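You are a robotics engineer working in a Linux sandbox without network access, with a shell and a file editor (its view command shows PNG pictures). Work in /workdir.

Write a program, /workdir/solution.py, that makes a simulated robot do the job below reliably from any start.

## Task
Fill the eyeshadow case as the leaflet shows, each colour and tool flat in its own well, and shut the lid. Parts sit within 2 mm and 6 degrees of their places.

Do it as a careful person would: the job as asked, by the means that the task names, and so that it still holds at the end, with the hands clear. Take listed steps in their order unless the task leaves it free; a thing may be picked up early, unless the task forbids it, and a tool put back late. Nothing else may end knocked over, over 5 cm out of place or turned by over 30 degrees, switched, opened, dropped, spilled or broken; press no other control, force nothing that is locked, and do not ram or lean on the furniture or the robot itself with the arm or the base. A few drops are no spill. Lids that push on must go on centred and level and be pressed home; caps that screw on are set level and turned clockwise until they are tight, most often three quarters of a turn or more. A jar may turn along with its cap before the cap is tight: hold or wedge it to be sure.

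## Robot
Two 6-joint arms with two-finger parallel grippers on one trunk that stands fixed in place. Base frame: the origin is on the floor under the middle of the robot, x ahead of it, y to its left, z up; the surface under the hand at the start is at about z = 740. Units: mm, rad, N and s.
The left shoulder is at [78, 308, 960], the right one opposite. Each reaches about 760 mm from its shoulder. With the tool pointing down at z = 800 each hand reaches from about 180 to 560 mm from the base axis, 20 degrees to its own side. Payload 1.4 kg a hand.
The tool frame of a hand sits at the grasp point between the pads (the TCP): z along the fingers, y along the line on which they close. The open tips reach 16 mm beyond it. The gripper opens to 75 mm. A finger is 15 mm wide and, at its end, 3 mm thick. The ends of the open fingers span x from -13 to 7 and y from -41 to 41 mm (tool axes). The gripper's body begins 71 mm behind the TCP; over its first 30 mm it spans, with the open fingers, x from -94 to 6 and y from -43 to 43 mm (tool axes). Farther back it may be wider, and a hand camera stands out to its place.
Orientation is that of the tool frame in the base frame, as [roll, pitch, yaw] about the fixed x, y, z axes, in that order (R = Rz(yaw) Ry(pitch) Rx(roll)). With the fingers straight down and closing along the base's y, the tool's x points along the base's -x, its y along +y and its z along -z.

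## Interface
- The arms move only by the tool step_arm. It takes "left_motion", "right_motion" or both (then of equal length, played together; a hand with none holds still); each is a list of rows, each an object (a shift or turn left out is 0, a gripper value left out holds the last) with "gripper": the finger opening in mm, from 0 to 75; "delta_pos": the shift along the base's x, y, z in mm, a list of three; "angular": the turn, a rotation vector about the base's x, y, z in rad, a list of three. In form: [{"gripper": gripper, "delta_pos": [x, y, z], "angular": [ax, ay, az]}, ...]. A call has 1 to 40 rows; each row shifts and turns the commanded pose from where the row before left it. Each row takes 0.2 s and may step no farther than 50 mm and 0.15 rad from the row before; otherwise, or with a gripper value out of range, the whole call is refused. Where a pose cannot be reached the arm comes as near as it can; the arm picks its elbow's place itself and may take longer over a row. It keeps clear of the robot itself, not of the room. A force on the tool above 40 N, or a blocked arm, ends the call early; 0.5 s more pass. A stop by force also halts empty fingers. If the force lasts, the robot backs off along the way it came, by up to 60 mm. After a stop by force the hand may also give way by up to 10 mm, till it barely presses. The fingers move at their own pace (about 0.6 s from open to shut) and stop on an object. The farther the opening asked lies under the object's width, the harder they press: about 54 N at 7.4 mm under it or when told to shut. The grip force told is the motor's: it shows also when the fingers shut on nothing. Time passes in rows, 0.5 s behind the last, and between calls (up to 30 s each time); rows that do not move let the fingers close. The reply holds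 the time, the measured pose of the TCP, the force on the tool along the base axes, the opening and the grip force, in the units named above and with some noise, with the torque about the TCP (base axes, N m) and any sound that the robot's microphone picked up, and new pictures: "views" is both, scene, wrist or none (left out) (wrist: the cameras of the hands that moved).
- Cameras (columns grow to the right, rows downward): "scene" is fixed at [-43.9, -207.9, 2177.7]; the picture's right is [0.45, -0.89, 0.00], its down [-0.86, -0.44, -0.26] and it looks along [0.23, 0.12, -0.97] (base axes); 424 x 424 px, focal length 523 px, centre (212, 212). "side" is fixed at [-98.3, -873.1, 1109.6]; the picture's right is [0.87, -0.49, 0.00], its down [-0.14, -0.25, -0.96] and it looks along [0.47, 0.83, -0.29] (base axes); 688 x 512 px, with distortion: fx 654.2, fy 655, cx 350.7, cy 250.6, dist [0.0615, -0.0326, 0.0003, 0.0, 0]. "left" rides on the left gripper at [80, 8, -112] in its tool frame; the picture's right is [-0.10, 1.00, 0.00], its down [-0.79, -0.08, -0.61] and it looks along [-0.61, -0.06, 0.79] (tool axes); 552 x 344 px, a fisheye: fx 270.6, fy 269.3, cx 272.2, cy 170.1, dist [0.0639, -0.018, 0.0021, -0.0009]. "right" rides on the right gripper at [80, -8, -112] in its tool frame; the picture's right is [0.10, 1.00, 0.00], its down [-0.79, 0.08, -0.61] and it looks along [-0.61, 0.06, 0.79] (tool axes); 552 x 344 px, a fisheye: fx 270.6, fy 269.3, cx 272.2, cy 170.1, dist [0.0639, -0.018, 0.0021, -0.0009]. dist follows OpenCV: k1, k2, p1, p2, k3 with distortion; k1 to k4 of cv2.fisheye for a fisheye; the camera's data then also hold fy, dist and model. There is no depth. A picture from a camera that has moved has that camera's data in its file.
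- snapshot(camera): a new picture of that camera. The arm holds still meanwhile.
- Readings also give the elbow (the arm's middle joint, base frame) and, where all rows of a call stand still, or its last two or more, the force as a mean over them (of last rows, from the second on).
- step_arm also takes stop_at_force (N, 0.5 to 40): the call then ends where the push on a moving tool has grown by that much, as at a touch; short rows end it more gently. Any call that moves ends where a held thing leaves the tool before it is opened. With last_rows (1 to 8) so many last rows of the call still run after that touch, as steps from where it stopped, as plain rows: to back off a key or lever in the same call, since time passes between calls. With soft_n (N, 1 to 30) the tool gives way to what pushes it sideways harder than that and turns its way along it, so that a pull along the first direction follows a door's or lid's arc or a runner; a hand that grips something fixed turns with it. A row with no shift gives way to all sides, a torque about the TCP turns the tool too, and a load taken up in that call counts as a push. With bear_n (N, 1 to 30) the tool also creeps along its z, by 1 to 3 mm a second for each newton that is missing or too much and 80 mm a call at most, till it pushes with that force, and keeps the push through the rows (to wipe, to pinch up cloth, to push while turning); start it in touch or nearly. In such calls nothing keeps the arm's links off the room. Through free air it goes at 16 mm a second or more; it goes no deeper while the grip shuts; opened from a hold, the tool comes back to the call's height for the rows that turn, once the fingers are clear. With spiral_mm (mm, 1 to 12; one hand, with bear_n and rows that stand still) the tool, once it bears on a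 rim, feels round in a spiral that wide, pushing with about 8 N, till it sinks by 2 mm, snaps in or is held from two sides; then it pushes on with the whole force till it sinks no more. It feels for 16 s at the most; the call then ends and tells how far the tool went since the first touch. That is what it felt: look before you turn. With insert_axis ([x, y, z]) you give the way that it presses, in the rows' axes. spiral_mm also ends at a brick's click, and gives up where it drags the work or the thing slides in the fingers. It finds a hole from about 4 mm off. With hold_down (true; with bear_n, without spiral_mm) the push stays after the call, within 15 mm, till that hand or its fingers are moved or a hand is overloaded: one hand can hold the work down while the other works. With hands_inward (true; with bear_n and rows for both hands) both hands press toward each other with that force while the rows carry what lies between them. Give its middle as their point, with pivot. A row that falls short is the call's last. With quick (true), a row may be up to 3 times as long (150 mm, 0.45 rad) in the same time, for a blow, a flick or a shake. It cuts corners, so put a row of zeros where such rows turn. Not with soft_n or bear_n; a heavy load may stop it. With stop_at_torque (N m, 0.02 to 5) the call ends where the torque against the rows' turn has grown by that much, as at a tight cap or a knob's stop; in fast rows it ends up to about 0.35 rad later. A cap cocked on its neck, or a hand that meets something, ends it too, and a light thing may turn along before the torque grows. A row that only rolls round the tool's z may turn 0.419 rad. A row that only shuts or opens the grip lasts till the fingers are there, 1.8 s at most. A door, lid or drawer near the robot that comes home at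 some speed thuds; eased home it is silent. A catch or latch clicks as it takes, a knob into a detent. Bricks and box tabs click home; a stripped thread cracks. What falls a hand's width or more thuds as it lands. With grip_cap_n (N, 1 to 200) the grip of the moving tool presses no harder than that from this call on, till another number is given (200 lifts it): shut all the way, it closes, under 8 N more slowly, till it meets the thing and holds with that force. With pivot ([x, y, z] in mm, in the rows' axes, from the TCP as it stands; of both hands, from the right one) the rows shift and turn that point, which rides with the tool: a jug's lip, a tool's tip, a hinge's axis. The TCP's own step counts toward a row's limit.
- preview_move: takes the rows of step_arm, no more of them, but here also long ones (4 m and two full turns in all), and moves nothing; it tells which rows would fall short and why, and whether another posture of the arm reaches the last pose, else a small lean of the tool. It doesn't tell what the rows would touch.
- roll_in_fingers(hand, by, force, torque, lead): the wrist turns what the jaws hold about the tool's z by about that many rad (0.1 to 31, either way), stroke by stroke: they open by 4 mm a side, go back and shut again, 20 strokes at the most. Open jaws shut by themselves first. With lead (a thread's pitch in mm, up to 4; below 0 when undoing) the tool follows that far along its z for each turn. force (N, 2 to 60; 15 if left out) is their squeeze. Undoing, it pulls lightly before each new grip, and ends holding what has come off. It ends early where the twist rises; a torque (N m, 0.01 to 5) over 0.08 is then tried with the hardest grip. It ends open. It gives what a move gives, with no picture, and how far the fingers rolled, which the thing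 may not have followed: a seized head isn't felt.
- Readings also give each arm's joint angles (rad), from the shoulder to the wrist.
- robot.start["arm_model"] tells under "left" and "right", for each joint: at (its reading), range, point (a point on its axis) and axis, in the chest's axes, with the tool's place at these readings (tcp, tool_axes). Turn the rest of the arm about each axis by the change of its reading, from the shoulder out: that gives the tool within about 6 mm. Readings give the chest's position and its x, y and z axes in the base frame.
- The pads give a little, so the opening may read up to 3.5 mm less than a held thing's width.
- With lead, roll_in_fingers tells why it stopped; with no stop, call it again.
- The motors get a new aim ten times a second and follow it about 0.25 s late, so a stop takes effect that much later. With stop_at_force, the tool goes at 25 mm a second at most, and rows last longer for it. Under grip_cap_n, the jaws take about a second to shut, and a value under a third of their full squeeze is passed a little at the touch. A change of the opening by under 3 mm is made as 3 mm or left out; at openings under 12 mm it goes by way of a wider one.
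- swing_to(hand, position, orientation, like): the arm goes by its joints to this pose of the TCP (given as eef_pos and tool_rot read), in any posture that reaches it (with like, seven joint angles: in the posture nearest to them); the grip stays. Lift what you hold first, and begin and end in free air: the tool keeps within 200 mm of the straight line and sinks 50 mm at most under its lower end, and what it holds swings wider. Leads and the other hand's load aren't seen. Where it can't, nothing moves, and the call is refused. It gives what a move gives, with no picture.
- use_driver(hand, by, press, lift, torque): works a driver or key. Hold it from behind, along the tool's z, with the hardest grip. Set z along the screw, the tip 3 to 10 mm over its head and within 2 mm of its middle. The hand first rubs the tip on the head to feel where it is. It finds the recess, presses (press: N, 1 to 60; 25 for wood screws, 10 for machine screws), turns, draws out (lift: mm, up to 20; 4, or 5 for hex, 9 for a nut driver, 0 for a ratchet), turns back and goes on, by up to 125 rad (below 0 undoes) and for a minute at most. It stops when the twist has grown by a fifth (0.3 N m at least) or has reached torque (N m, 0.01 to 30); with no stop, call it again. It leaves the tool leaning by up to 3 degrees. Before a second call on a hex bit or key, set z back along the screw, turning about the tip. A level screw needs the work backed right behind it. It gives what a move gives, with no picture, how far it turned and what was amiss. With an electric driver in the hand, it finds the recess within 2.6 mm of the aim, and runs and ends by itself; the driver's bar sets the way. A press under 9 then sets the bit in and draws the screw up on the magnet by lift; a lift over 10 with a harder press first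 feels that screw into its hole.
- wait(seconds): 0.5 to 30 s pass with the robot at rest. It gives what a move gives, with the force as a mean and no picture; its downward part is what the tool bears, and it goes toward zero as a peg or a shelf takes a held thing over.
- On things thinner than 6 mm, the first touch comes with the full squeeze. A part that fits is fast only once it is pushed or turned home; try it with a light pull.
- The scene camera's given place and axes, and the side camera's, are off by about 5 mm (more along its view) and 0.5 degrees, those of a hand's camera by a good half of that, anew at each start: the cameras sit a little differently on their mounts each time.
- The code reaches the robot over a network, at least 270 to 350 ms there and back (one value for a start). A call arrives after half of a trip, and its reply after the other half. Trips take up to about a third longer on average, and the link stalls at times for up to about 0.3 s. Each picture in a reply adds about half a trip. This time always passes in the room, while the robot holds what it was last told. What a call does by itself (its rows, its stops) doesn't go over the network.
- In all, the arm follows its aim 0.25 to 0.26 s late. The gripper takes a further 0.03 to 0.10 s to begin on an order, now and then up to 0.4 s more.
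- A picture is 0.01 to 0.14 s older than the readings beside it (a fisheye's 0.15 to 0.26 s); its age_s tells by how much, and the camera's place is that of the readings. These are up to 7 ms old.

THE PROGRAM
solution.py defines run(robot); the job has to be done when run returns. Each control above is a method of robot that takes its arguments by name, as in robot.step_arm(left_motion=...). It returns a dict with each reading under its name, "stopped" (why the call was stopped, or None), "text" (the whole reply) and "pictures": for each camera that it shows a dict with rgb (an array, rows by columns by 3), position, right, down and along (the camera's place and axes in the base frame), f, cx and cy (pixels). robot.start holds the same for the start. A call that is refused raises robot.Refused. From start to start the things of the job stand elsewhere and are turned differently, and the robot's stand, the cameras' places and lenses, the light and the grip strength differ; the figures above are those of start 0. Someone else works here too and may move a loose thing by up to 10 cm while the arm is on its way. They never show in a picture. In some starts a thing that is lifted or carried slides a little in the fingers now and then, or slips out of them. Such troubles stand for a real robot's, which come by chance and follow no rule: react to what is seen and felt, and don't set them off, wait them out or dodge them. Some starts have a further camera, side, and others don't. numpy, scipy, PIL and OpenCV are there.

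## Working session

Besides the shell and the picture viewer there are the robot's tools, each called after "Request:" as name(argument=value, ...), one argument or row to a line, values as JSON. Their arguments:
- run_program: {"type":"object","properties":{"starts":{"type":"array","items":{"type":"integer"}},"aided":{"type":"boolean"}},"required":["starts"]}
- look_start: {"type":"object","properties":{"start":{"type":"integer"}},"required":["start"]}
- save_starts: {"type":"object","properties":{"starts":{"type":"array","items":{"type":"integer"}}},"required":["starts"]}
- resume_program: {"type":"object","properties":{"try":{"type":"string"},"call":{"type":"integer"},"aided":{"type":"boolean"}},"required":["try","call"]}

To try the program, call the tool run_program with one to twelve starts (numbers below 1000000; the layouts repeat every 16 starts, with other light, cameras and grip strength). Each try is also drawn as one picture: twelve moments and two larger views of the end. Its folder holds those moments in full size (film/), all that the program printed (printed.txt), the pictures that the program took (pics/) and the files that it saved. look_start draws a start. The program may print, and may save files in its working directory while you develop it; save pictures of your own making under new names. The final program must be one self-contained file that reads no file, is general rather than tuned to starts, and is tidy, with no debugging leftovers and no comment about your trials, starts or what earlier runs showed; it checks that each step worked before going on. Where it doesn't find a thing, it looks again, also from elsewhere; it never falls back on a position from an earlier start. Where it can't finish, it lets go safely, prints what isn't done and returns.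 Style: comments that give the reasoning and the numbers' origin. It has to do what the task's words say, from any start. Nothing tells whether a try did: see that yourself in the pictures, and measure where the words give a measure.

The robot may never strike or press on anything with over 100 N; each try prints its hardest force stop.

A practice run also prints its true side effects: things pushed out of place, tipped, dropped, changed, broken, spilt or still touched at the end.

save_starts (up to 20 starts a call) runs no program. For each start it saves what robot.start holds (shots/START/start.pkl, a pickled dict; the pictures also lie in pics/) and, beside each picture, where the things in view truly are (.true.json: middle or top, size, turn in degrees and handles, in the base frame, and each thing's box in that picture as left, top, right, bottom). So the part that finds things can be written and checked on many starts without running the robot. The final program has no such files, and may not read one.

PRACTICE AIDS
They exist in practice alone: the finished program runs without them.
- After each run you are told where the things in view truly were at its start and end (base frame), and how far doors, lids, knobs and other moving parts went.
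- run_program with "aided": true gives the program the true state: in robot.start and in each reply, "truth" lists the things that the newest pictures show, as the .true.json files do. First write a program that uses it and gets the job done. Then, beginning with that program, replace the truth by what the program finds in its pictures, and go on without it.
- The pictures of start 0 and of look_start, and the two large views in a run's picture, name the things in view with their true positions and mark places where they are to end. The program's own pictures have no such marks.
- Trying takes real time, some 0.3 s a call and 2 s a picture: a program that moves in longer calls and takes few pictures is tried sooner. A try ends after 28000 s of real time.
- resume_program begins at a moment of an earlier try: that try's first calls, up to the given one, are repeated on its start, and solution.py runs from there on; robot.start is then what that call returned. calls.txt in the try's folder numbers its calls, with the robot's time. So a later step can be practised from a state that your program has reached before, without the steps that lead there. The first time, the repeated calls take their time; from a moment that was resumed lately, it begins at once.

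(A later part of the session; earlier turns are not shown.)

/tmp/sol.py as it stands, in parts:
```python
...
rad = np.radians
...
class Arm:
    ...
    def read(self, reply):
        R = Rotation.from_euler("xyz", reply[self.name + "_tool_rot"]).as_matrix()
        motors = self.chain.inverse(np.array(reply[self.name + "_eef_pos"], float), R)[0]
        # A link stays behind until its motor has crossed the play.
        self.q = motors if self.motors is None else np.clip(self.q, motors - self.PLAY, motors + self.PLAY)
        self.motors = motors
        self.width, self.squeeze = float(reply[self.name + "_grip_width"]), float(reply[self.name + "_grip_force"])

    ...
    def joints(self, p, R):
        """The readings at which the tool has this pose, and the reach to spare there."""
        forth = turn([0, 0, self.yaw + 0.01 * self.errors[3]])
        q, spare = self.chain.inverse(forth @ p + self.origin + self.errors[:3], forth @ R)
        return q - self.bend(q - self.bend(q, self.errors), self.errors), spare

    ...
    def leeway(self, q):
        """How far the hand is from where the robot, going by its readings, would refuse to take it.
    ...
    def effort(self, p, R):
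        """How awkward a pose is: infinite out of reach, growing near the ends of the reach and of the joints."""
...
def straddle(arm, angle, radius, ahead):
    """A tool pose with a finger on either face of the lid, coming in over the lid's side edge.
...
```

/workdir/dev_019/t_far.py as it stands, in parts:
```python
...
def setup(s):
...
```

Request:
run_program(
  starts=[93,84,11,0],
  aided=true,
)

```text
start 93: the program ran to its end; ended at 158 s after 65 calls; force stops 0; side effects: none; picture: runs/020_start93/film.png
truly, at the start (base frame, mm): white eyeshadow pan middle [459.0, 24.0, 756.0], turned -85.0 degrees; yellow eyeshadow pan middle [627.0, 141.0, 756.0], turned -108.0 degrees; orange eyeshadow pan middle [346.0, 148.0, 756.0], turned -130.0 degrees; red eyeshadow pan middle [493.0, 151.0, 756.0], turned 13.0 degrees; pink eyeshadow pan middle [402.0, 85.0, 756.0], turned -147.0 degrees; purple eyeshadow pan middle [621.0, 27.0, 756.0], turned 83.0 degrees; green eyeshadow pan middle [518.0, 76.0, 756.0], turned 112.0 degrees; teal eyeshadow pan middle [402.0, 155.0, 756.0], turned -51.0 degrees; blue eyeshadow pan middle [549.0, 189.0, 751.0], turned -178.0 degrees; grey eyeshadow pan middle [722.0, 96.0, 745.0], turned 52.0 degrees; brown eyeshadow pan middle [407.0, 38.0, 756.0], turned -89.0 degrees; black eyeshadow pan middle [347.0, 65.0, 756.0], turned -102.0 degrees; deep pearl pan middle [427.0, -441.0, 756.0], turned -161.0 degrees; deep champagne pan middle [389.0, -503.0, 755.0], turned 168.0 degrees; deep rose pan middle [331.0, -437.0, 756.0], turned 2.0 degrees; deep bronze pan middle [469.0, -339.0, 756.0], turned -135.0 degrees
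truly, at the end (base frame, mm): white eyeshadow pan middle [459.0, 24.0, 756.0], turned -85.0 degrees; yellow eyeshadow pan middle [627.0, 141.0, 756.0], turned -108.0 degrees; orange eyeshadow pan middle [346.0, 148.0, 756.0], turned -130.0 degrees; red eyeshadow pan middle [493.0, 151.0, 756.0], turned 13.0 degrees; pink eyeshadow pan middle [402.0, 85.0, 756.0], turned -147.0 degrees; purple eyeshadow pan middle [621.0, 27.0, 756.0], turned 83.0 degrees; green eyeshadow pan middle [518.0, 76.0, 756.0], turned 112.0 degrees; teal eyeshadow pan middle [402.0, 155.0, 756.0], turned -51.0 degrees; blue eyeshadow pan middle [549.0, 189.0, 751.0], turned -178.0 degrees; grey eyeshadow pan middle [722.0, 96.0, 745.0], turned 52.0 degrees; brown eyeshadow pan middle [407.0, 38.0, 756.0], turned -89.0 degrees; black eyeshadow pan middle [347.0, 65.0, 756.0], turned -102.0 degrees; deep pearl pan middle [427.0, -441.0, 756.0], turned -161.0 degrees; deep champagne pan middle [389.0, -504.0, 755.0], turned 169.0 degrees; deep rose pan middle [331.0, -437.0, 756.0], turned 2.0 degrees; deep bronze pan middle [469.0, -341.0, 756.0], turned -136.0 degrees

start 84: the program ran to its end; ended at 179 s after 64 calls; force stops 1, the hardest at 40 N; side effects: none; picture: runs/020_start84/film.png
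truly, at the start (base frame, mm): white eyeshadow pan middle [240.0, 226.0, 756.0], turned -120.0 degrees; yellow eyeshadow pan middle [543.0, 291.0, 756.0], turned -30.0 degrees; orange eyeshadow pan middle [309.0, 252.0, 756.0], turned -35.0 degrees; red eyeshadow pan middle [373.0, 315.0, 756.0], turned -110.0 degrees; pink eyeshadow pan middle [225.0, 152.0, 753.0], turned -86.0 degrees; purple eyeshadow pan middle [463.0, 238.0, 756.0], turned -54.0 degrees; green eyeshadow pan middle [225.0, 308.0, 753.0], turned 50.0 degrees; teal eyeshadow pan middle [325.0, 328.0, 756.0], turned 115.0 degrees; blue eyeshadow pan middle [372.0, 268.0, 756.0], turned -117.0 degrees; grey eyeshadow pan middle [598.0, 264.0, 745.0], turned -164.0 degrees; brown eyeshadow pan middle [352.0, 167.0, 756.0], turned 14.0 degrees; black eyeshadow pan middle [367.0, 215.0, 756.0], turned 46.0 degrees; deep pearl pan middle [236.0, -343.0, 756.0], turned 69.0 degrees; deep champagne pan middle [287.0, -334.0, 756.0], turned -96.0 degrees; deep rose pan middle [403.0, -358.0, 753.0], turned 12.0 degrees; deep bronze pan middle [385.0, -207.0, 756.0], turned -96.0 degrees
truly, at the end (base frame, mm): white eyeshadow pan middle [240.0, 226.0, 756.0], turned -120.0 degrees; yellow eyeshadow pan middle [543.0, 291.0, 756.0], turned -30.0 degrees; orange eyeshadow pan middle [309.0, 252.0, 756.0], turned -35.0 degrees; red eyeshadow pan middle [373.0, 315.0, 756.0], turned -110.0 degrees; pink eyeshadow pan middle [225.0, 152.0, 753.0], turned -85.0 degrees; purple eyeshadow pan middle [463.0, 238.0, 756.0], turned -54.0 degrees; green eyeshadow pan middle [225.0, 308.0, 753.0], turned 49.0 degrees; teal eyeshadow pan middle [325.0, 328.0, 756.0], turned 115.0 degrees; blue eyeshadow pan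 middle [372.0, 268.0, 756.0], turned -117.0 degrees; grey eyeshadow pan middle [598.0, 264.0, 745.0], turned -164.0 degrees; brown eyeshadow pan middle [352.0, 167.0, 756.0], turned 14.0 degrees; black eyeshadow pan middle [367.0, 215.0, 756.0], turned 46.0 degrees; deep pearl pan middle [236.0, -343.0, 756.0], turned 69.0 degrees; deep champagne pan middle [287.0, -334.0, 756.0], turned -96.0 degrees; deep rose pan middle [403.0, -359.0, 752.0], turned 11.0 degrees; deep bronze pan middle [385.0, -207.0, 756.0], turned -96.0 degrees

start 11: the program ran to its end; ended at 159 s after 64 calls; force stops 0; side effects: none; picture: runs/020_start11/film.png
truly, at the start (base frame, mm): white eyeshadow pan middle [334.0, 369.0, 756.0], turned 76.0 degrees; yellow eyeshadow pan middle [619.0, 269.0, 756.0], turned 5.0 degrees; orange eyeshadow pan middle [354.0, 305.0, 756.0], turned -107.0 degrees; red eyeshadow pan middle [433.0, 387.0, 752.0], turned 164.0 degrees; pink eyeshadow pan middle [407.0, 284.0, 756.0], turned -121.0 degrees; purple eyeshadow pan middle [642.0, 207.0, 756.0], turned 6.0 degrees; green eyeshadow pan middle [523.0, 224.0, 756.0], turned 26.0 degrees; teal eyeshadow pan middle [380.0, 359.0, 756.0], turned 1.0 degrees; blue eyeshadow pan middle [456.0, 226.0, 756.0], turned 70.0 degrees; grey eyeshadow pan middle [735.0, 278.0, 745.0], turned -124.0 degrees; brown eyeshadow pan middle [360.0, 212.0, 756.0], turned -137.0 degrees; black eyeshadow pan middle [456.0, 332.0, 756.0], turned 47.0 degrees; deep pearl pan middle [543.0, -288.0, 756.0], turned -142.0 degrees; deep champagne pan middle [357.0, -255.0, 756.0], turned -39.0 degrees; deep rose pan middle [360.0, -175.0, 756.0], turned 143.0 degrees; deep bronze pan middle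 [438.0, -248.0, 756.0], turned 159.0 degrees
truly, at the end (base frame, mm): white eyeshadow pan middle [334.0, 369.0, 756.0], turned 76.0 degrees; yellow eyeshadow pan middle [619.0, 269.0, 756.0], turned 5.0 degrees; orange eyeshadow pan middle [354.0, 305.0, 756.0], turned -107.0 degrees; red eyeshadow pan middle [433.0, 388.0, 752.0], turned 164.0 degrees; pink eyeshadow pan middle [407.0, 284.0, 756.0], turned -121.0 degrees; purple eyeshadow pan middle [642.0, 207.0, 756.0], turned 6.0 degrees; green eyeshadow pan middle [523.0, 224.0, 756.0], turned 26.0 degrees; teal eyeshadow pan middle [380.0, 359.0, 756.0], turned 1.0 degrees; blue eyeshadow pan middle [456.0, 226.0, 756.0], turned 70.0 degrees; grey eyeshadow pan middle [735.0, 278.0, 745.0], turned -124.0 degrees; brown eyeshadow pan middle [360.0, 212.0, 756.0], turned -137.0 degrees; black eyeshadow pan middle [456.0, 332.0, 756.0], turned 47.0 degrees; deep pearl pan middle [543.0, -288.0, 756.0], turned -142.0 degrees; deep champagne pan middle [357.0, -255.0, 756.0], turned -39.0 degrees; deep rose pan middle [360.0, -175.0, 756.0], turned 143.0 degrees; deep bronze pan middle [438.0, -248.0, 756.0], turned 159.0 degrees

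start 0: the program ran to its end; ended at 168 s after 64 calls; force stops 0; side effects: none; picture: runs/020_start0/film.png
truly, at the start (base frame, mm): white eyeshadow pan middle [409.0, 74.0, 756.0], turned -85.0 degrees; yellow eyeshadow pan middle [584.0, 82.0, 756.0], turned 83.0 degrees; orange eyeshadow pan middle [306.0, 136.0, 756.0], turned -116.0 degrees; red eyeshadow pan middle [473.0, 132.0, 756.0], turned -11.0 degrees; pink eyeshadow pan middle [459.0, 210.0, 756.0], turned -121.0 degrees; purple eyeshadow pan middle [583.0, 199.0, 756.0], turned 98.0 degrees; green eyeshadow pan middle [473.0, 74.0, 756.0], turned 26.0 degrees; teal eyeshadow pan middle [361.0, 93.0, 756.0], turned 172.0 degrees; blue eyeshadow pan middle [288.0, 212.0, 756.0], turned 119.0 degrees; grey eyeshadow pan middle [548.0, 154.0, 756.0], turned 86.0 degrees; brown eyeshadow pan middle [271.0, 28.0, 751.0], turned 13.0 degrees; black eyeshadow pan middle [409.0, 170.0, 756.0], turned -106.0 degrees; deep pearl pan middle [290.0, -457.0, 754.0], turned 44.0 degrees; deep champagne pan middle [358.0, -453.0, 755.0], turned 158.0 degrees; deep rose pan middle [351.0, -350.0, 756.0], turned 84.0 degrees; deep bronze pan middle [447.0, -443.0, 756.0], turned -169.0 degrees
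truly, at the end (base frame, mm): white eyeshadow pan middle [409.0, 74.0, 756.0], turned -85.0 degrees; yellow eyeshadow pan middle [584.0, 82.0, 756.0], turned 83.0 degrees; orange eyeshadow pan middle [306.0, 136.0, 756.0], turned -116.0 degrees; red eyeshadow pan middle [473.0, 132.0, 756.0], turned -11.0 degrees; pink eyeshadow pan middle [459.0, 210.0, 756.0], turned -121.0 degrees; purple eyeshadow pan middle [583.0, 199.0, 756.0], turned 98.0 degrees; green eyeshadow pan middle [473.0, 74.0, 756.0], turned 26.0 degrees; teal eyeshadow pan middle [361.0, 93.0, 756.0], turned 172.0 degrees; blue eyeshadow pan middle [288.0, 212.0, 756.0], turned 119.0 degrees; grey eyeshadow pan middle [548.0, 154.0, 756.0], turned 86.0 degrees; brown eyeshadow pan middle [271.0, 28.0, 751.0], turned 13.0 degrees; black eyeshadow pan middle [409.0, 170.0, 756.0], turned -106.0 degrees; deep pearl pan middle [290.0, -458.0, 754.0], turned 44.0 degrees; deep champagne pan middle [358.0, -453.0, 755.0], turned 159.0 degrees; deep rose pan middle [351.0, -350.0, 756.0], turned 84.0 degrees; deep bronze pan middle [447.0, -443.0, 756.0], turned -169.0 degrees
```

```bash
cd /workdir && for s in 93 84 11 0; do echo $s; grep -E "sweep|TEXT|STOP|range" runs/020_start$s/log.txt | cut -c1-200; done; cat > /tmp/t.py <<'E'
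import cv2,glob,numpy as np,sys
d=sys.argv[1]; h=sys.argv[2]
a=sorted(glob.glob(f'runs/{d}/pics/*{h}.png'))[-7:]; b=sorted(glob.glob(f'runs/{d}/pics/*side.png'))[-8:]
if len(b)<7: b=sorted(glob.glob(f'runs/{d}/pics/*scene.png'))[-8:]
g=lambda f,s:cv2.resize((255*(cv2.imread(f)/255)**.65).astype('u1'),s)
rows=[np.hstack([g(a[k],(552,344)),g(b[k],(462,344)),g(a[k+1],(552,344)),g(b[k+1],(462,344))]) for k in (1,3,5)]
cv2.imwrite('v/a.png',np.vstack(rows))
E
python3 /tmp/t.py 020_start84 left
```

```text
93
26 78 note ((orange -97 311 1 0 1.9) (white 13 188 1 0 1.8) (pink -42 248 1 0 2.2) (red 48 313 1 0 2.1) (black -96 228 1 0 2.9) (teal -41 317 1 0 2.6))
32 98 sweep 70 130 [ 1.15  2.34 -7.07] cmd [-0.03 -0.01  0.14] lag [  4. -19.  -0.  21.   7. -13.] F [ 4. -2. -1.] [ 17.  56.  77. -12.  50.   0.]
33 101 sweep 70 110 [ 2.87  2.1  -7.02] cmd [-0.02 -0.06  0.13] lag [  4. -22.   6.  15.   4.  -5.] F [ 5. -1. -1.] [ 19.  44.  89.  -9.  52. -21.]
34 103 sweep 70 90 [ 3.49  0.07 -4.26] cmd [-0.01  0.03  0.09] lag [  2. -20.  11.  13.   3. -11.] F [ 3. -2. -0.] [ 22.  35. 101.  -9.  55. -38.]
35 106 sweep 70 75 [ 0.4   1.58 -7.26] cmd [-0.08 -0.02  0.14] lag [  2. -19.   6.  -3.   2.  -8.] F [ 2. -0.  0.] [ 24.  29. 111.  -9.  57. -49.]
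36 108 sweep 70 60 [-0.62  2.62 -5.89] cmd [-0.1   0.01  0.13] lag [  5. -13.   5. -11.   6. -10.] F [ 3. -1. -1.] [ 26.  25. 119. -11.  58. -58.]
37 110 sweep 70 45 [-0.27  1.28 -5.4 ] cmd [-0.07 -0.05  0.13] lag [  3. -15.  12. -17.   6. -10.] F [ 2. -1. -1.] [ 28.  23. 125. -14.  60. -66.]
38 113 sweep 70 30 [2.51 0.46 6.71] cmd [-0.06  0.01  0.08] lag [  6.  15.   7. -12.  10. -12.] F [1. 0. 2.] [ 31.  24. 130. -20.  62. -74.]
42 126 sweep 0 130 [  2.22   6.65 -16.78] cmd [-0.05 -0.05  0.17] lag [  8. -33.  12.  -6.  -4.  -5.] F [ 4.  0. -2.] [24. 62. 66. -8. 57.  4.]
45 130 sweep 0 110 [  5.64  10.55 -14.59] cmd [-0.02 -0.07  0.18] lag [ 14. -26.   4.  -3. -18. -10.] F [ 4. -1. -2.] [ 26.  50.  80.  -7.  60. -16.]
48 134 sweep 0 90 [10.15 12.92 -9.81] cmd [-0.08 -0.05  0.08] lag [ 19. -22.  11.  -5. -27.  -8.] F [3. 0. 0.] [ 29.  40.  92.  -7.  63. -33.]
51 139 sweep 0 75 [11.49 14.   -4.81] cmd [-0.1  -0.02  0.08] lag [ 21. -11.   4.   2. -33. -12.] F [4. 2. 1.] [ 32.  34. 102.  -9.  66. -43.]
54 143 sweep 0 60 [17.29 14.44  1.94] cmd [-0.06 -0.01  0.12] lag [ 28.  -6.  13.   5. -36.  -9.] F [3. 3. 2.] [ 34.  31. 109. -12.  68. -52.]
57 147 sweep 0 45 [26.89 15.4  13.96] cmd [-0.04  0.03  0.08] lag [ 36.   8.  17.  29. -53. -13.] F [3. 4. 2.] [ 36.  29. 115. -16.  70. -60.]
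60 151 sweep 0 30 [11.1  -0.44 16.48] cmd [-0.01  0.01  0.1 ] lag [  4.  22.   4.  28. -22.  -8.] F [-0.  1.  2.] [ 40.  30. 120. -21.  71. -67.]
64 157 TEXT (heard: click)
65 157 range ((-148.00 173.00) (-88.00 118.00) (2.00 175.00) (-88.00 88.00) (2.00 178.00) (-118.00 118.00))
84
22 52 note ((teal -16 339 1 0 1.7) (brown 11 179 1 0 1.8) (black 25 226 1 0 2.6) (orange -32 263 1 0 2.4) (blue 31 279 1 0 2.0) (purple 120 249 1 0 1.9) (white -100 238 2 0 1.3) (champagne -115 -7 6 7
22 52 note ((black 26 226 1 0 2.7) (red 32 326 1 0 2.1) (brown 11 178 1 0 2.3) (orange -31 263 1 0 2.7) (blue 31 279 1 0 1.8) (grey 252 274 -11 0 2.6) (purple 121 249 1 0 2.4) (metal -168 106 7 88 3.9
22 52 note ((orange -31 263 1 0 1.6) (brown 12 178 1 0 1.7) (black 26 226 1 0 2.6) (bronze 44 -196 2 0 2.8) (blue 31 279 1 0 2.2) (red 32 325 1 0 2.4) (purple 121 248 1 0 2.5) (teal -15 338 1 0 2.6) (
26 92 note ((blue 31 279 1 0 2.3) (orange -32 264 1 0 2.7) (teal -16 339 1 0 1.9) (black 26 226 1 0 2.8) (purple 120 249 1 0 2.2) (pink -118 164 -4 57 2.7) (champagne -42 596 6 98 3.5) (green -119 320
32 120 sweep 70 130 [ 1.5   1.92 -5.25] cmd [-0.03 -0.04  0.09] lag [  5. -24.   6.  17.   9.  -9.] F [ 2. -1. -2.] [  0.  33. 117. -21.  37. -12.]
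33 123 sweep 70 110 [ 0.31 -0.04 -3.6 ] cmd [-0.05 -0.07  0.16] lag [  1. -16.  -0.  17.   6. -17.] F [ 3.  0. -2.] [  2.  21. 126. -13.  40. -34.]
34 126 sweep 70 90 [ 3.22  1.02 -1.4 ] cmd [-0.04 -0.12  0.19] lag [  4. -17.   6.  16.   7.  -9.] F [ 3. -0. -1.] [  3.  10. 136.  -8.  42. -53.]
35 128 sweep 70 75 [ 1.37  0.66 -0.86] cmd [-0.02 -0.09  0.13] lag [  5. -12.   4.   9.  10. -10.] F [ 2. -1. -1.] [  4.   3. 143.  -5.  43. -65.]
36 131 sweep 70 60 [-0.57  0.47 -0.67] cmd [-0.02 -0.08  0.14] lag [ 4. -6.  3. -5.  8. -7.] F [ 3.  1. -1.] [  5.  -3. 150.  -3.  44. -76.]
37 133 sweep 70 45 [-0.43  0.79 -0.81] cmd [ 0.01 -0.09  0.2 ] lag [ 5. -7.  5. -8.  8. -6.] F [ 2. -0. -0.] [  6.  -5. 157.  -6.  46. -86.]
38 136 sweep 70 30 [1.98 0.19 2.68] cmd [-0.08 -0.18  0.22] lag [ 8.  2.  8. -9. 13. -3.] F [1. 1. 2.] [  8.  -2. 163. -15.  48. -93.]
42 149 sweep 0 130 [ 1.28  6.01 -9.64] cmd [-0.08 -0.09  0.1 ] lag [ 11. -25.   3.   4.  -2.  -7.] F [ 4.  0. -2.] [ 10.  35. 117. -28.  46.  -3.]
45 153 sweep 0 110 [ 4.68  8.37 -8.38] cmd [-0.02 -0.09  0.12] lag [ 12. -21.   3.   4. -22.  -6.] F [ 2.  1. -3.] [ 13.  23. 126. -21.  50. -24.]
48 158 sweep 0 90 [ 8.01  9.3  -4.37] cmd [-0.06 -0.07  0.09] lag [ 15. -16.   3.  16. -32. -10.] F [ 3.  2. -2.] [ 16.  12. 135. -18.  54. -41.]
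51 162 sweep 0 75 [10.1  11.15 -1.01] cmd [-0.08 -0.14  0.1 ] lag [ 21.  -8.   4.  13. -34.  -9.] F [ 4.  1. -1.] [ 18.   5. 142. -17.  56. -52.]
54 166 sweep 0 60 [16.53 11.94  4.59] cmd [-0.03 -0.12  0.16] lag [ 24.  -3.  10.  27. -51.  -8.] F [2. 5. 1.] [ 20.   0. 149. -19.  59. -61.]
57 170 sweep 0 45 [18.06  9.48  9.97] cmd [-0.02 -0.13  0.19] lag [ 20.  12.  15.  18. -53.  -4.] F [0. 4. 3.] [ 23.  -2. 155. -22.  61. -68.]
60 174 TEXT (stopped in row 5 (left hand): the force on the tool passed its limit at 40 N (the readings are from after the stop); the commanded pose is now the measured one)
60 174 STOPPED stopped in row 5 (left hand): the force on the tool passed its limit at 40 N (the readings are from after the stop); the commanded pose is now the measured one left [ -1.2  133.75  85.9
60 174 sweep 0 30 [20.22  9.15 20.98] cmd [19.94  8.58 21.05] lag [ 0. -0. -0.  1. -0.  0.] F [-1.  0. -1.] [ 25.   0. 159. -26.  62. -72.]
63 178 TEXT (heard: click)
64 178 range ((-148.00 173.00) (-88.00 118.00) (2.00 175.00) (-88.00 88.00) (2.00 178.00) (-118.00 118.00))
11
32 100 sweep 70 130 [ 0.56 -3.22 -6.74] cmd [-0.02 -0.05  0.23] lag [  6. -21.   5.  12.  12.  -7.] F [ 4.  0. -2.] [  3.  49.  88. -10.  39.  -6.]
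33 103 sweep 70 110 [ 2.03 -2.36 -6.03] cmd [-0.09 -0.08  0.08] lag [  5. -23.  13.   3.  10.  -4.] F [ 3.  0. -2.] [  5.  38.  99.  -6.  41. -28.]
34 105 sweep 70 90 [ 1.   -1.42 -5.05] cmd [-0.04 -0.05  0.08] lag [  5. -20.   8.   4.  10. -13.] F [ 3. -1. -1.] [  6.  28. 111.  -4.  43. -47.]
35 108 sweep 70 75 [ 0.26 -0.59 -3.64] cmd [-0.11 -0.1   0.09] lag [  3. -16.   9.  -3.  12. -11.] F [ 3. -0. -2.] [  7.  21. 120.  -4.  45. -59.]
36 110 sweep 70 60 [-0.53 -1.51 -4.08] cmd [-0.02 -0.11  0.05] lag [  2. -13.   7.  -9.   3. -11.] F [ 3. -0. -1.] [  8.  17. 128.  -5.  46. -70.]
37 113 sweep 70 45 [-0.35 -1.15 -2.61] cmd [-0.06 -0.11  0.02] lag [  2. -10.   9. -14.   5.  -6.] F [ 3. -2. -1.] [  9.  15. 135.  -8.  48. -79.]
38 115 sweep 70 30 [ 2.08 -1.17  5.16] cmd [-0.06 -0.16  0.  ] lag [ 7. 11.  3. -4. 13. -4.] F [ 0. -1.  2.] [ 11.  16. 141. -15.  49. -88.]
42 129 sweep 0 130 [  0.76  -6.85 -13.36] cmd [-0.01 -0.06  0.2 ] lag [  9. -27.   4.  -1.  -4.  -6.] F [ 2.  0. -2.] [ 11.  51.  86. -15.  47.   1.]
45 133 sweep 0 110 [  3.56 -10.28 -10.5 ] cmd [-0.02 -0.07  0.11] lag [ 15. -22.   6.  -6. -12. -11.] F [ 4. -1. -3.] [ 13.  40.  97. -11.  49. -20.]
48 137 sweep 0 90 [  7.69 -12.46  -7.21] cmd [-0.03 -0.15  0.06] lag [ 19. -20.  14.  -9. -24.  -6.] F [ 4. -1. -1.] [ 15.  30. 109. -10.  52. -39.]
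51 142 sweep 0 75 [ 10.78 -13.68  -3.18] cmd [-0.04 -0.12  0.13] lag [ 22. -14.  11.   4. -29.  -5.] F [ 5. -3.  0.] [ 17.  24. 118. -11.  54. -50.]
54 146 sweep 0 60 [ 16.35 -14.2    3.16] cmd [-0.09 -0.18  0.05] lag [ 25.  -8.  16.  18. -40. -10.] F [ 3. -4.  1.] [ 18.  19. 125. -14.  57. -59.]
57 150 sweep 0 45 [ 24.41 -15.96  14.21] cmd [-0.06 -0.17  0.08] lag [ 33.  10.  18.  38. -51. -10.] F [ 2. -6.  3.] [ 20.  17. 132. -19.  59. -68.]
60 154 sweep 0 30 [ 35.53 -19.4   31.37] cmd [-0.02 -0.13  0.04] lag [ 47.  46.  16.  58. -63.  -5.] F [-3. -9.  8.] [ 21.  18. 137. -26.  62. -75.]
63 159 TEXT (heard: click)
64 159 range ((-148.00 173.00) (-88.00 118.00) (2.00 175.00) (-88.00 88.00) (2.00 178.00) (-118.00 118.00))
0
22 52 note ((orange -84 247 1 0 2.3) (white 18 186 1 0 2.1) (teal -29 204 1 0 1.3) (black 19 281 1 0 2.5) (green 82 185 1 0 1.9) (red 76 244 7 85 3.5) (brown -121 141 -4 68 2.4) (grey 155 265 1 0 2.8)
26 88 note ((teal -31 205 1 0 2.1) (orange -85 248 1 0 2.6) (white 17 186 1 0 1.8) (blue -103 324 1 0 1.9) (pink 66 322 1 0 1.8) (green 80 186 1 0 2.1) (brown -123 141 -4 72 2.5))
32 109 sweep 70 130 [ 1.65  1.63 -5.81] cmd [ 0.03 -0.03 -0.22] lag [  4. -21.  12.   3.  11.  -2.] F [ 2. -0. -2.] [ 12.  43. 101. -22.  44.  -2.]
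33 112 sweep 70 110 [ 3.85  0.9  -3.44] cmd [ 0.03  0.06 -0.12] lag [  5. -22.  21.  -2.  13.  -7.] F [ 3.  0. -2.] [ 15.  32. 111. -17.  47. -23.]
34 114 sweep 70 90 [ 1.97  0.57 -2.92] cmd [ 0.04  0.04 -0.09] lag [  4. -15.   6.   8.  11.  -3.] F [ 2.  0. -1.] [ 17.  22. 122. -15.  49. -41.]
35 117 sweep 70 75 [ 2.24  0.02 -1.4 ] cmd [ 0.11 -0.04 -0.09] lag [  2. -12.   9.   1.   6.  -6.] F [ 1. -0. -0.] [ 20.  16. 129. -15.  52. -52.]
36 119 sweep 70 60 [ 0.15  0.73 -4.5 ] cmd [ 0.11 -0.06 -0.04] lag [  2. -15.   9. -11.   4.  -5.] F [ 3. -0. -1.] [ 22.  12. 137. -16.  54. -61.]
37 122 sweep 70 45 [ 0.25  2.04 -3.  ] cmd [ 0.11 -0.02 -0.01] lag [  9. -10.   5.  -8.  13.  -2.] F [ 2.  0. -1.] [ 24.  11. 144. -20.  55. -69.]
38 124 sweep 70 30 [ 1.42 -0.37  2.86] cmd [ 0.08 -0.06 -0.03] lag [ 5.  5.  2.  1. 14. -7.] F [0. 1. 2.] [ 27.  13. 148. -27.  58. -76.]
42 137 sweep 0 130 [  2.61   7.11 -12.51] cmd [ 0.01 -0.03 -0.17] lag [ 11. -26.   4.   2.  -3.  -5.] F [ 3.  0. -3.] [ 20.  47.  96. -23.  52.   3.]
45 141 sweep 0 110 [  6.28  10.31 -11.53] cmd [ 0.09  0.02 -0.22] lag [ 16. -24.   4.   2. -16.  -6.] F [ 4.  0. -1.] [ 23.  36. 105. -19.  56. -17.]
48 146 sweep 0 90 [10.94 11.6  -6.99] cmd [ 0.08 -0.02 -0.11] lag [ 21. -22.  15.  -6. -23.  -5.] F [ 5.  1. -2.] [ 26.  27. 115. -17.  59. -34.]
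51 150 sweep 0 75 [11.75 12.39 -2.61] cmd [ 0.03  0.01 -0.12] lag [ 21.  -9.   5.   5. -36.  -4.] F [ 3.  1. -0.] [ 29.  21. 123. -18.  62. -44.]
54 154 sweep 0 60 [16.26 12.96  3.61] cmd [ 0.1   0.01 -0.08] lag [ 25.  -0.  12.   3. -44.  -9.] F [2. 4. 1.] [ 31.  17. 130. -20.  65. -53.]
57 158 sweep 0 45 [24.62 14.3  13.98] cmd [ 0.05 -0.01 -0.04] lag [ 36.  16.  15.  17. -55.  -5.] F [1. 5. 4.] [ 34.  16. 136. -24.  68. -60.]
60 162 sweep 0 30 [8.78 0.96 5.16] cmd [ 0.08 -0.04 -0.03] lag [  6.   1.   9.  14. -17.  -7.] F [0. 1. 0.] [ 38.  20. 140. -29.  68. -67.]
63 167 TEXT (heard: click)
64 167 range ((-148.00 173.00) (-88.00 118.00) (2.00 175.00) (-88.00 88.00) (2.00 178.00) (-118.00 118.00))
```

View /workdir/v/a.png

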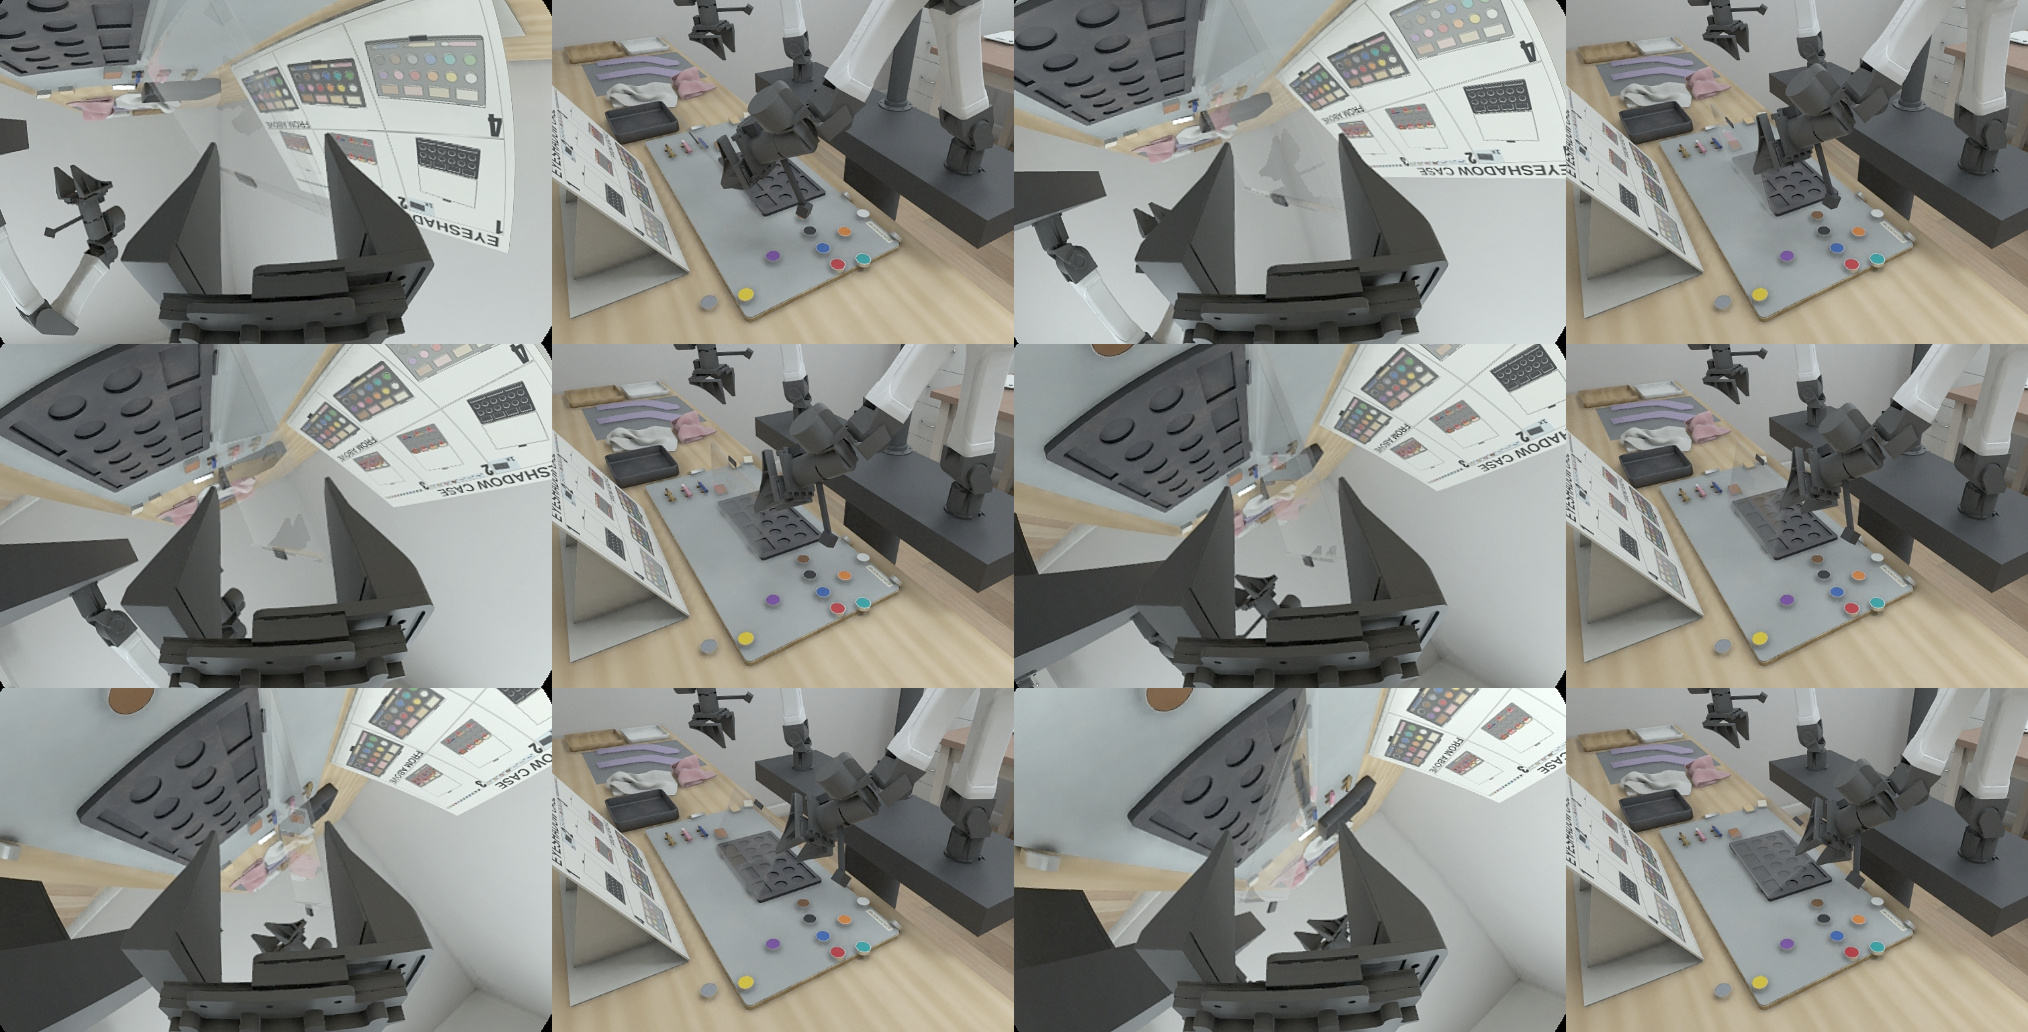

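```bash
cd /workdir/dev && cat > /tmp/t.py <<'E'
from t_far import *
for s in range(16):
    j,F=setup(s); j.room.lid_open=False; o=[]
    for a in j.arms:
        for r in (120,105):
            P=[straddle(a,rad(f),r,.4) for f in (150,120,90,55)]
            o.append(f"{a.name[0]}{r} eff {[round(min(a.effort(*x),99)) for x in P]} spare {a.joints(*P[0])[1]:.0f} lee {a.leeway(a.joints(*P[-1])[0]):.0f} |")
    print(s,j.arms[0].origin[:2].round(),*o)
E
python3 -c "exec(open('/tmp/t.py').read())"
```

```text
0 [ 384. -110.] l120 eff [4, 4, 3, 3] spare 115 lee 139 | l105 eff [4, 4, 3, 3] spare 127 lee 142 | r120 eff [4, 4, 3, 3] spare 124 lee 138 | r105 eff [4, 4, 3, 3] spare 137 lee 142 |
1 [392. -98.] l120 eff [4, 4, 3, 3] spare 113 lee 145 | l105 eff [4, 4, 3, 3] spare 125 lee 148 | r120 eff [4, 4, 3, 3] spare 117 lee 145 | r105 eff [4, 4, 3, 3] spare 129 lee 151 |
2 [440. -20.] l120 eff [4, 4, 3, 3] spare 72 lee 193 | l105 eff [4, 4, 3, 3] spare 84 lee 194 | r120 eff [4, 4, 3, 3] spare 85 lee 181 | r105 eff [4, 4, 3, 3] spare 98 lee 189 |
3 [336. -60.] l120 eff [4, 4, 3, 3] spare 174 lee 98 | l105 eff [4, 4, 3, 3] spare 186 lee 99 | r120 eff [4, 4, 3, 3] spare 181 lee 81 | r105 eff [4, 4, 3, 3] spare 194 lee 90 |
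4 [330.   0.] l120 eff [4, 4, 3, 3] spare 189 lee 81 | l105 eff [4, 4, 3, 3] spare 201 lee 89 | r120 eff [4, 4, 3, 3] spare 189 lee 81 | r105 eff [4, 4, 3, 3] spare 201 lee 89 |
5 [496. -62.] l120 eff [6, 4, 3, 3] spare 14 lee 242 | l105 eff [5, 4, 3, 3] spare 26 lee 245 | r120 eff [5, 4, 3, 3] spare 24 lee 238 | r105 eff [4, 4, 3, 3] spare 37 lee 240 |
6 [340. -60.] l120 eff [4, 4, 3, 3] spare 167 lee 104 | l105 eff [4, 4, 3, 3] spare 179 lee 104 | r120 eff [4, 4, 3, 3] spare 180 lee 82 | r105 eff [4, 4, 3, 3] spare 193 lee 91 |
7 [ 394. -102.] l120 eff [4, 4, 3, 3] spare 110 lee 147 | l105 eff [4, 4, 3, 3] spare 122 lee 150 | r120 eff [4, 4, 3, 3] spare 114 lee 148 | r105 eff [4, 4, 3, 3] spare 126 lee 153 |
8 [ 392. -116.] l120 eff [4, 4, 3, 3] spare 102 lee 148 | l105 eff [4, 4, 3, 3] spare 114 lee 151 | r120 eff [4, 4, 3, 3] spare 118 lee 144 | r105 eff [4, 4, 3, 3] spare 130 lee 148 |
9 [ 390. -116.] l120 eff [4, 4, 3, 3] spare 107 lee 145 | l105 eff [4, 4, 3, 3] spare 119 lee 148 | r120 eff [4, 4, 3, 3] spare 117 lee 145 | r105 eff [4, 4, 3, 3] spare 129 lee 148 |
10 [ 500. -108.] l120 eff [8, 4, 3, 3] spare 7 lee 242 | l105 eff [6, 4, 3, 3] spare 19 lee 244 | r120 eff [7, 4, 3, 3] spare 9 lee 245 | r105 eff [5, 4, 3, 3] spare 21 lee 248 |
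11 [438.  40.] l120 eff [4, 4, 3, 3] spare 81 lee 183 | l105 eff [4, 4, 3, 3] spare 93 lee 190 | r120 eff [4, 4, 3, 3] spare 77 lee 188 | r105 eff [4, 4, 3, 3] spare 90 lee 190 |
12 [404. -60.] l120 eff [4, 4, 3, 3] spare 107 lee 158 | l105 eff [4, 4, 3, 3] spare 120 lee 161 | r120 eff [4, 4, 3, 3] spare 114 lee 149 | r105 eff [4, 4, 3, 3] spare 126 lee 157 |
13 [ 438. -152.] l120 eff [4, 4, 3, 3] spare 53 lee 187 | l105 eff [4, 4, 3, 3] spare 65 lee 189 | r120 eff [4, 4, 3, 4] spare 57 lee 190 | r105 eff [4, 4, 3, 4] spare 69 lee 192 |
14 [ 386. -110.] l120 eff [4, 4, 3, 3] spare 113 lee 141 | l105 eff [4, 4, 3, 3] spare 125 lee 144 | r120 eff [4, 4, 3, 3] spare 122 lee 140 | r105 eff [4, 4, 3, 3] spare 135 lee 144 |
15 [344. -62.] l120 eff [4, 4, 3, 3] spare 166 lee 105 | l105 eff [4, 4, 3, 3] spare 178 lee 106 | r120 eff [4, 4, 3, 3] spare 173 lee 89 | r105 eff [4, 4, 3, 3] spare 185 lee 98 |
```

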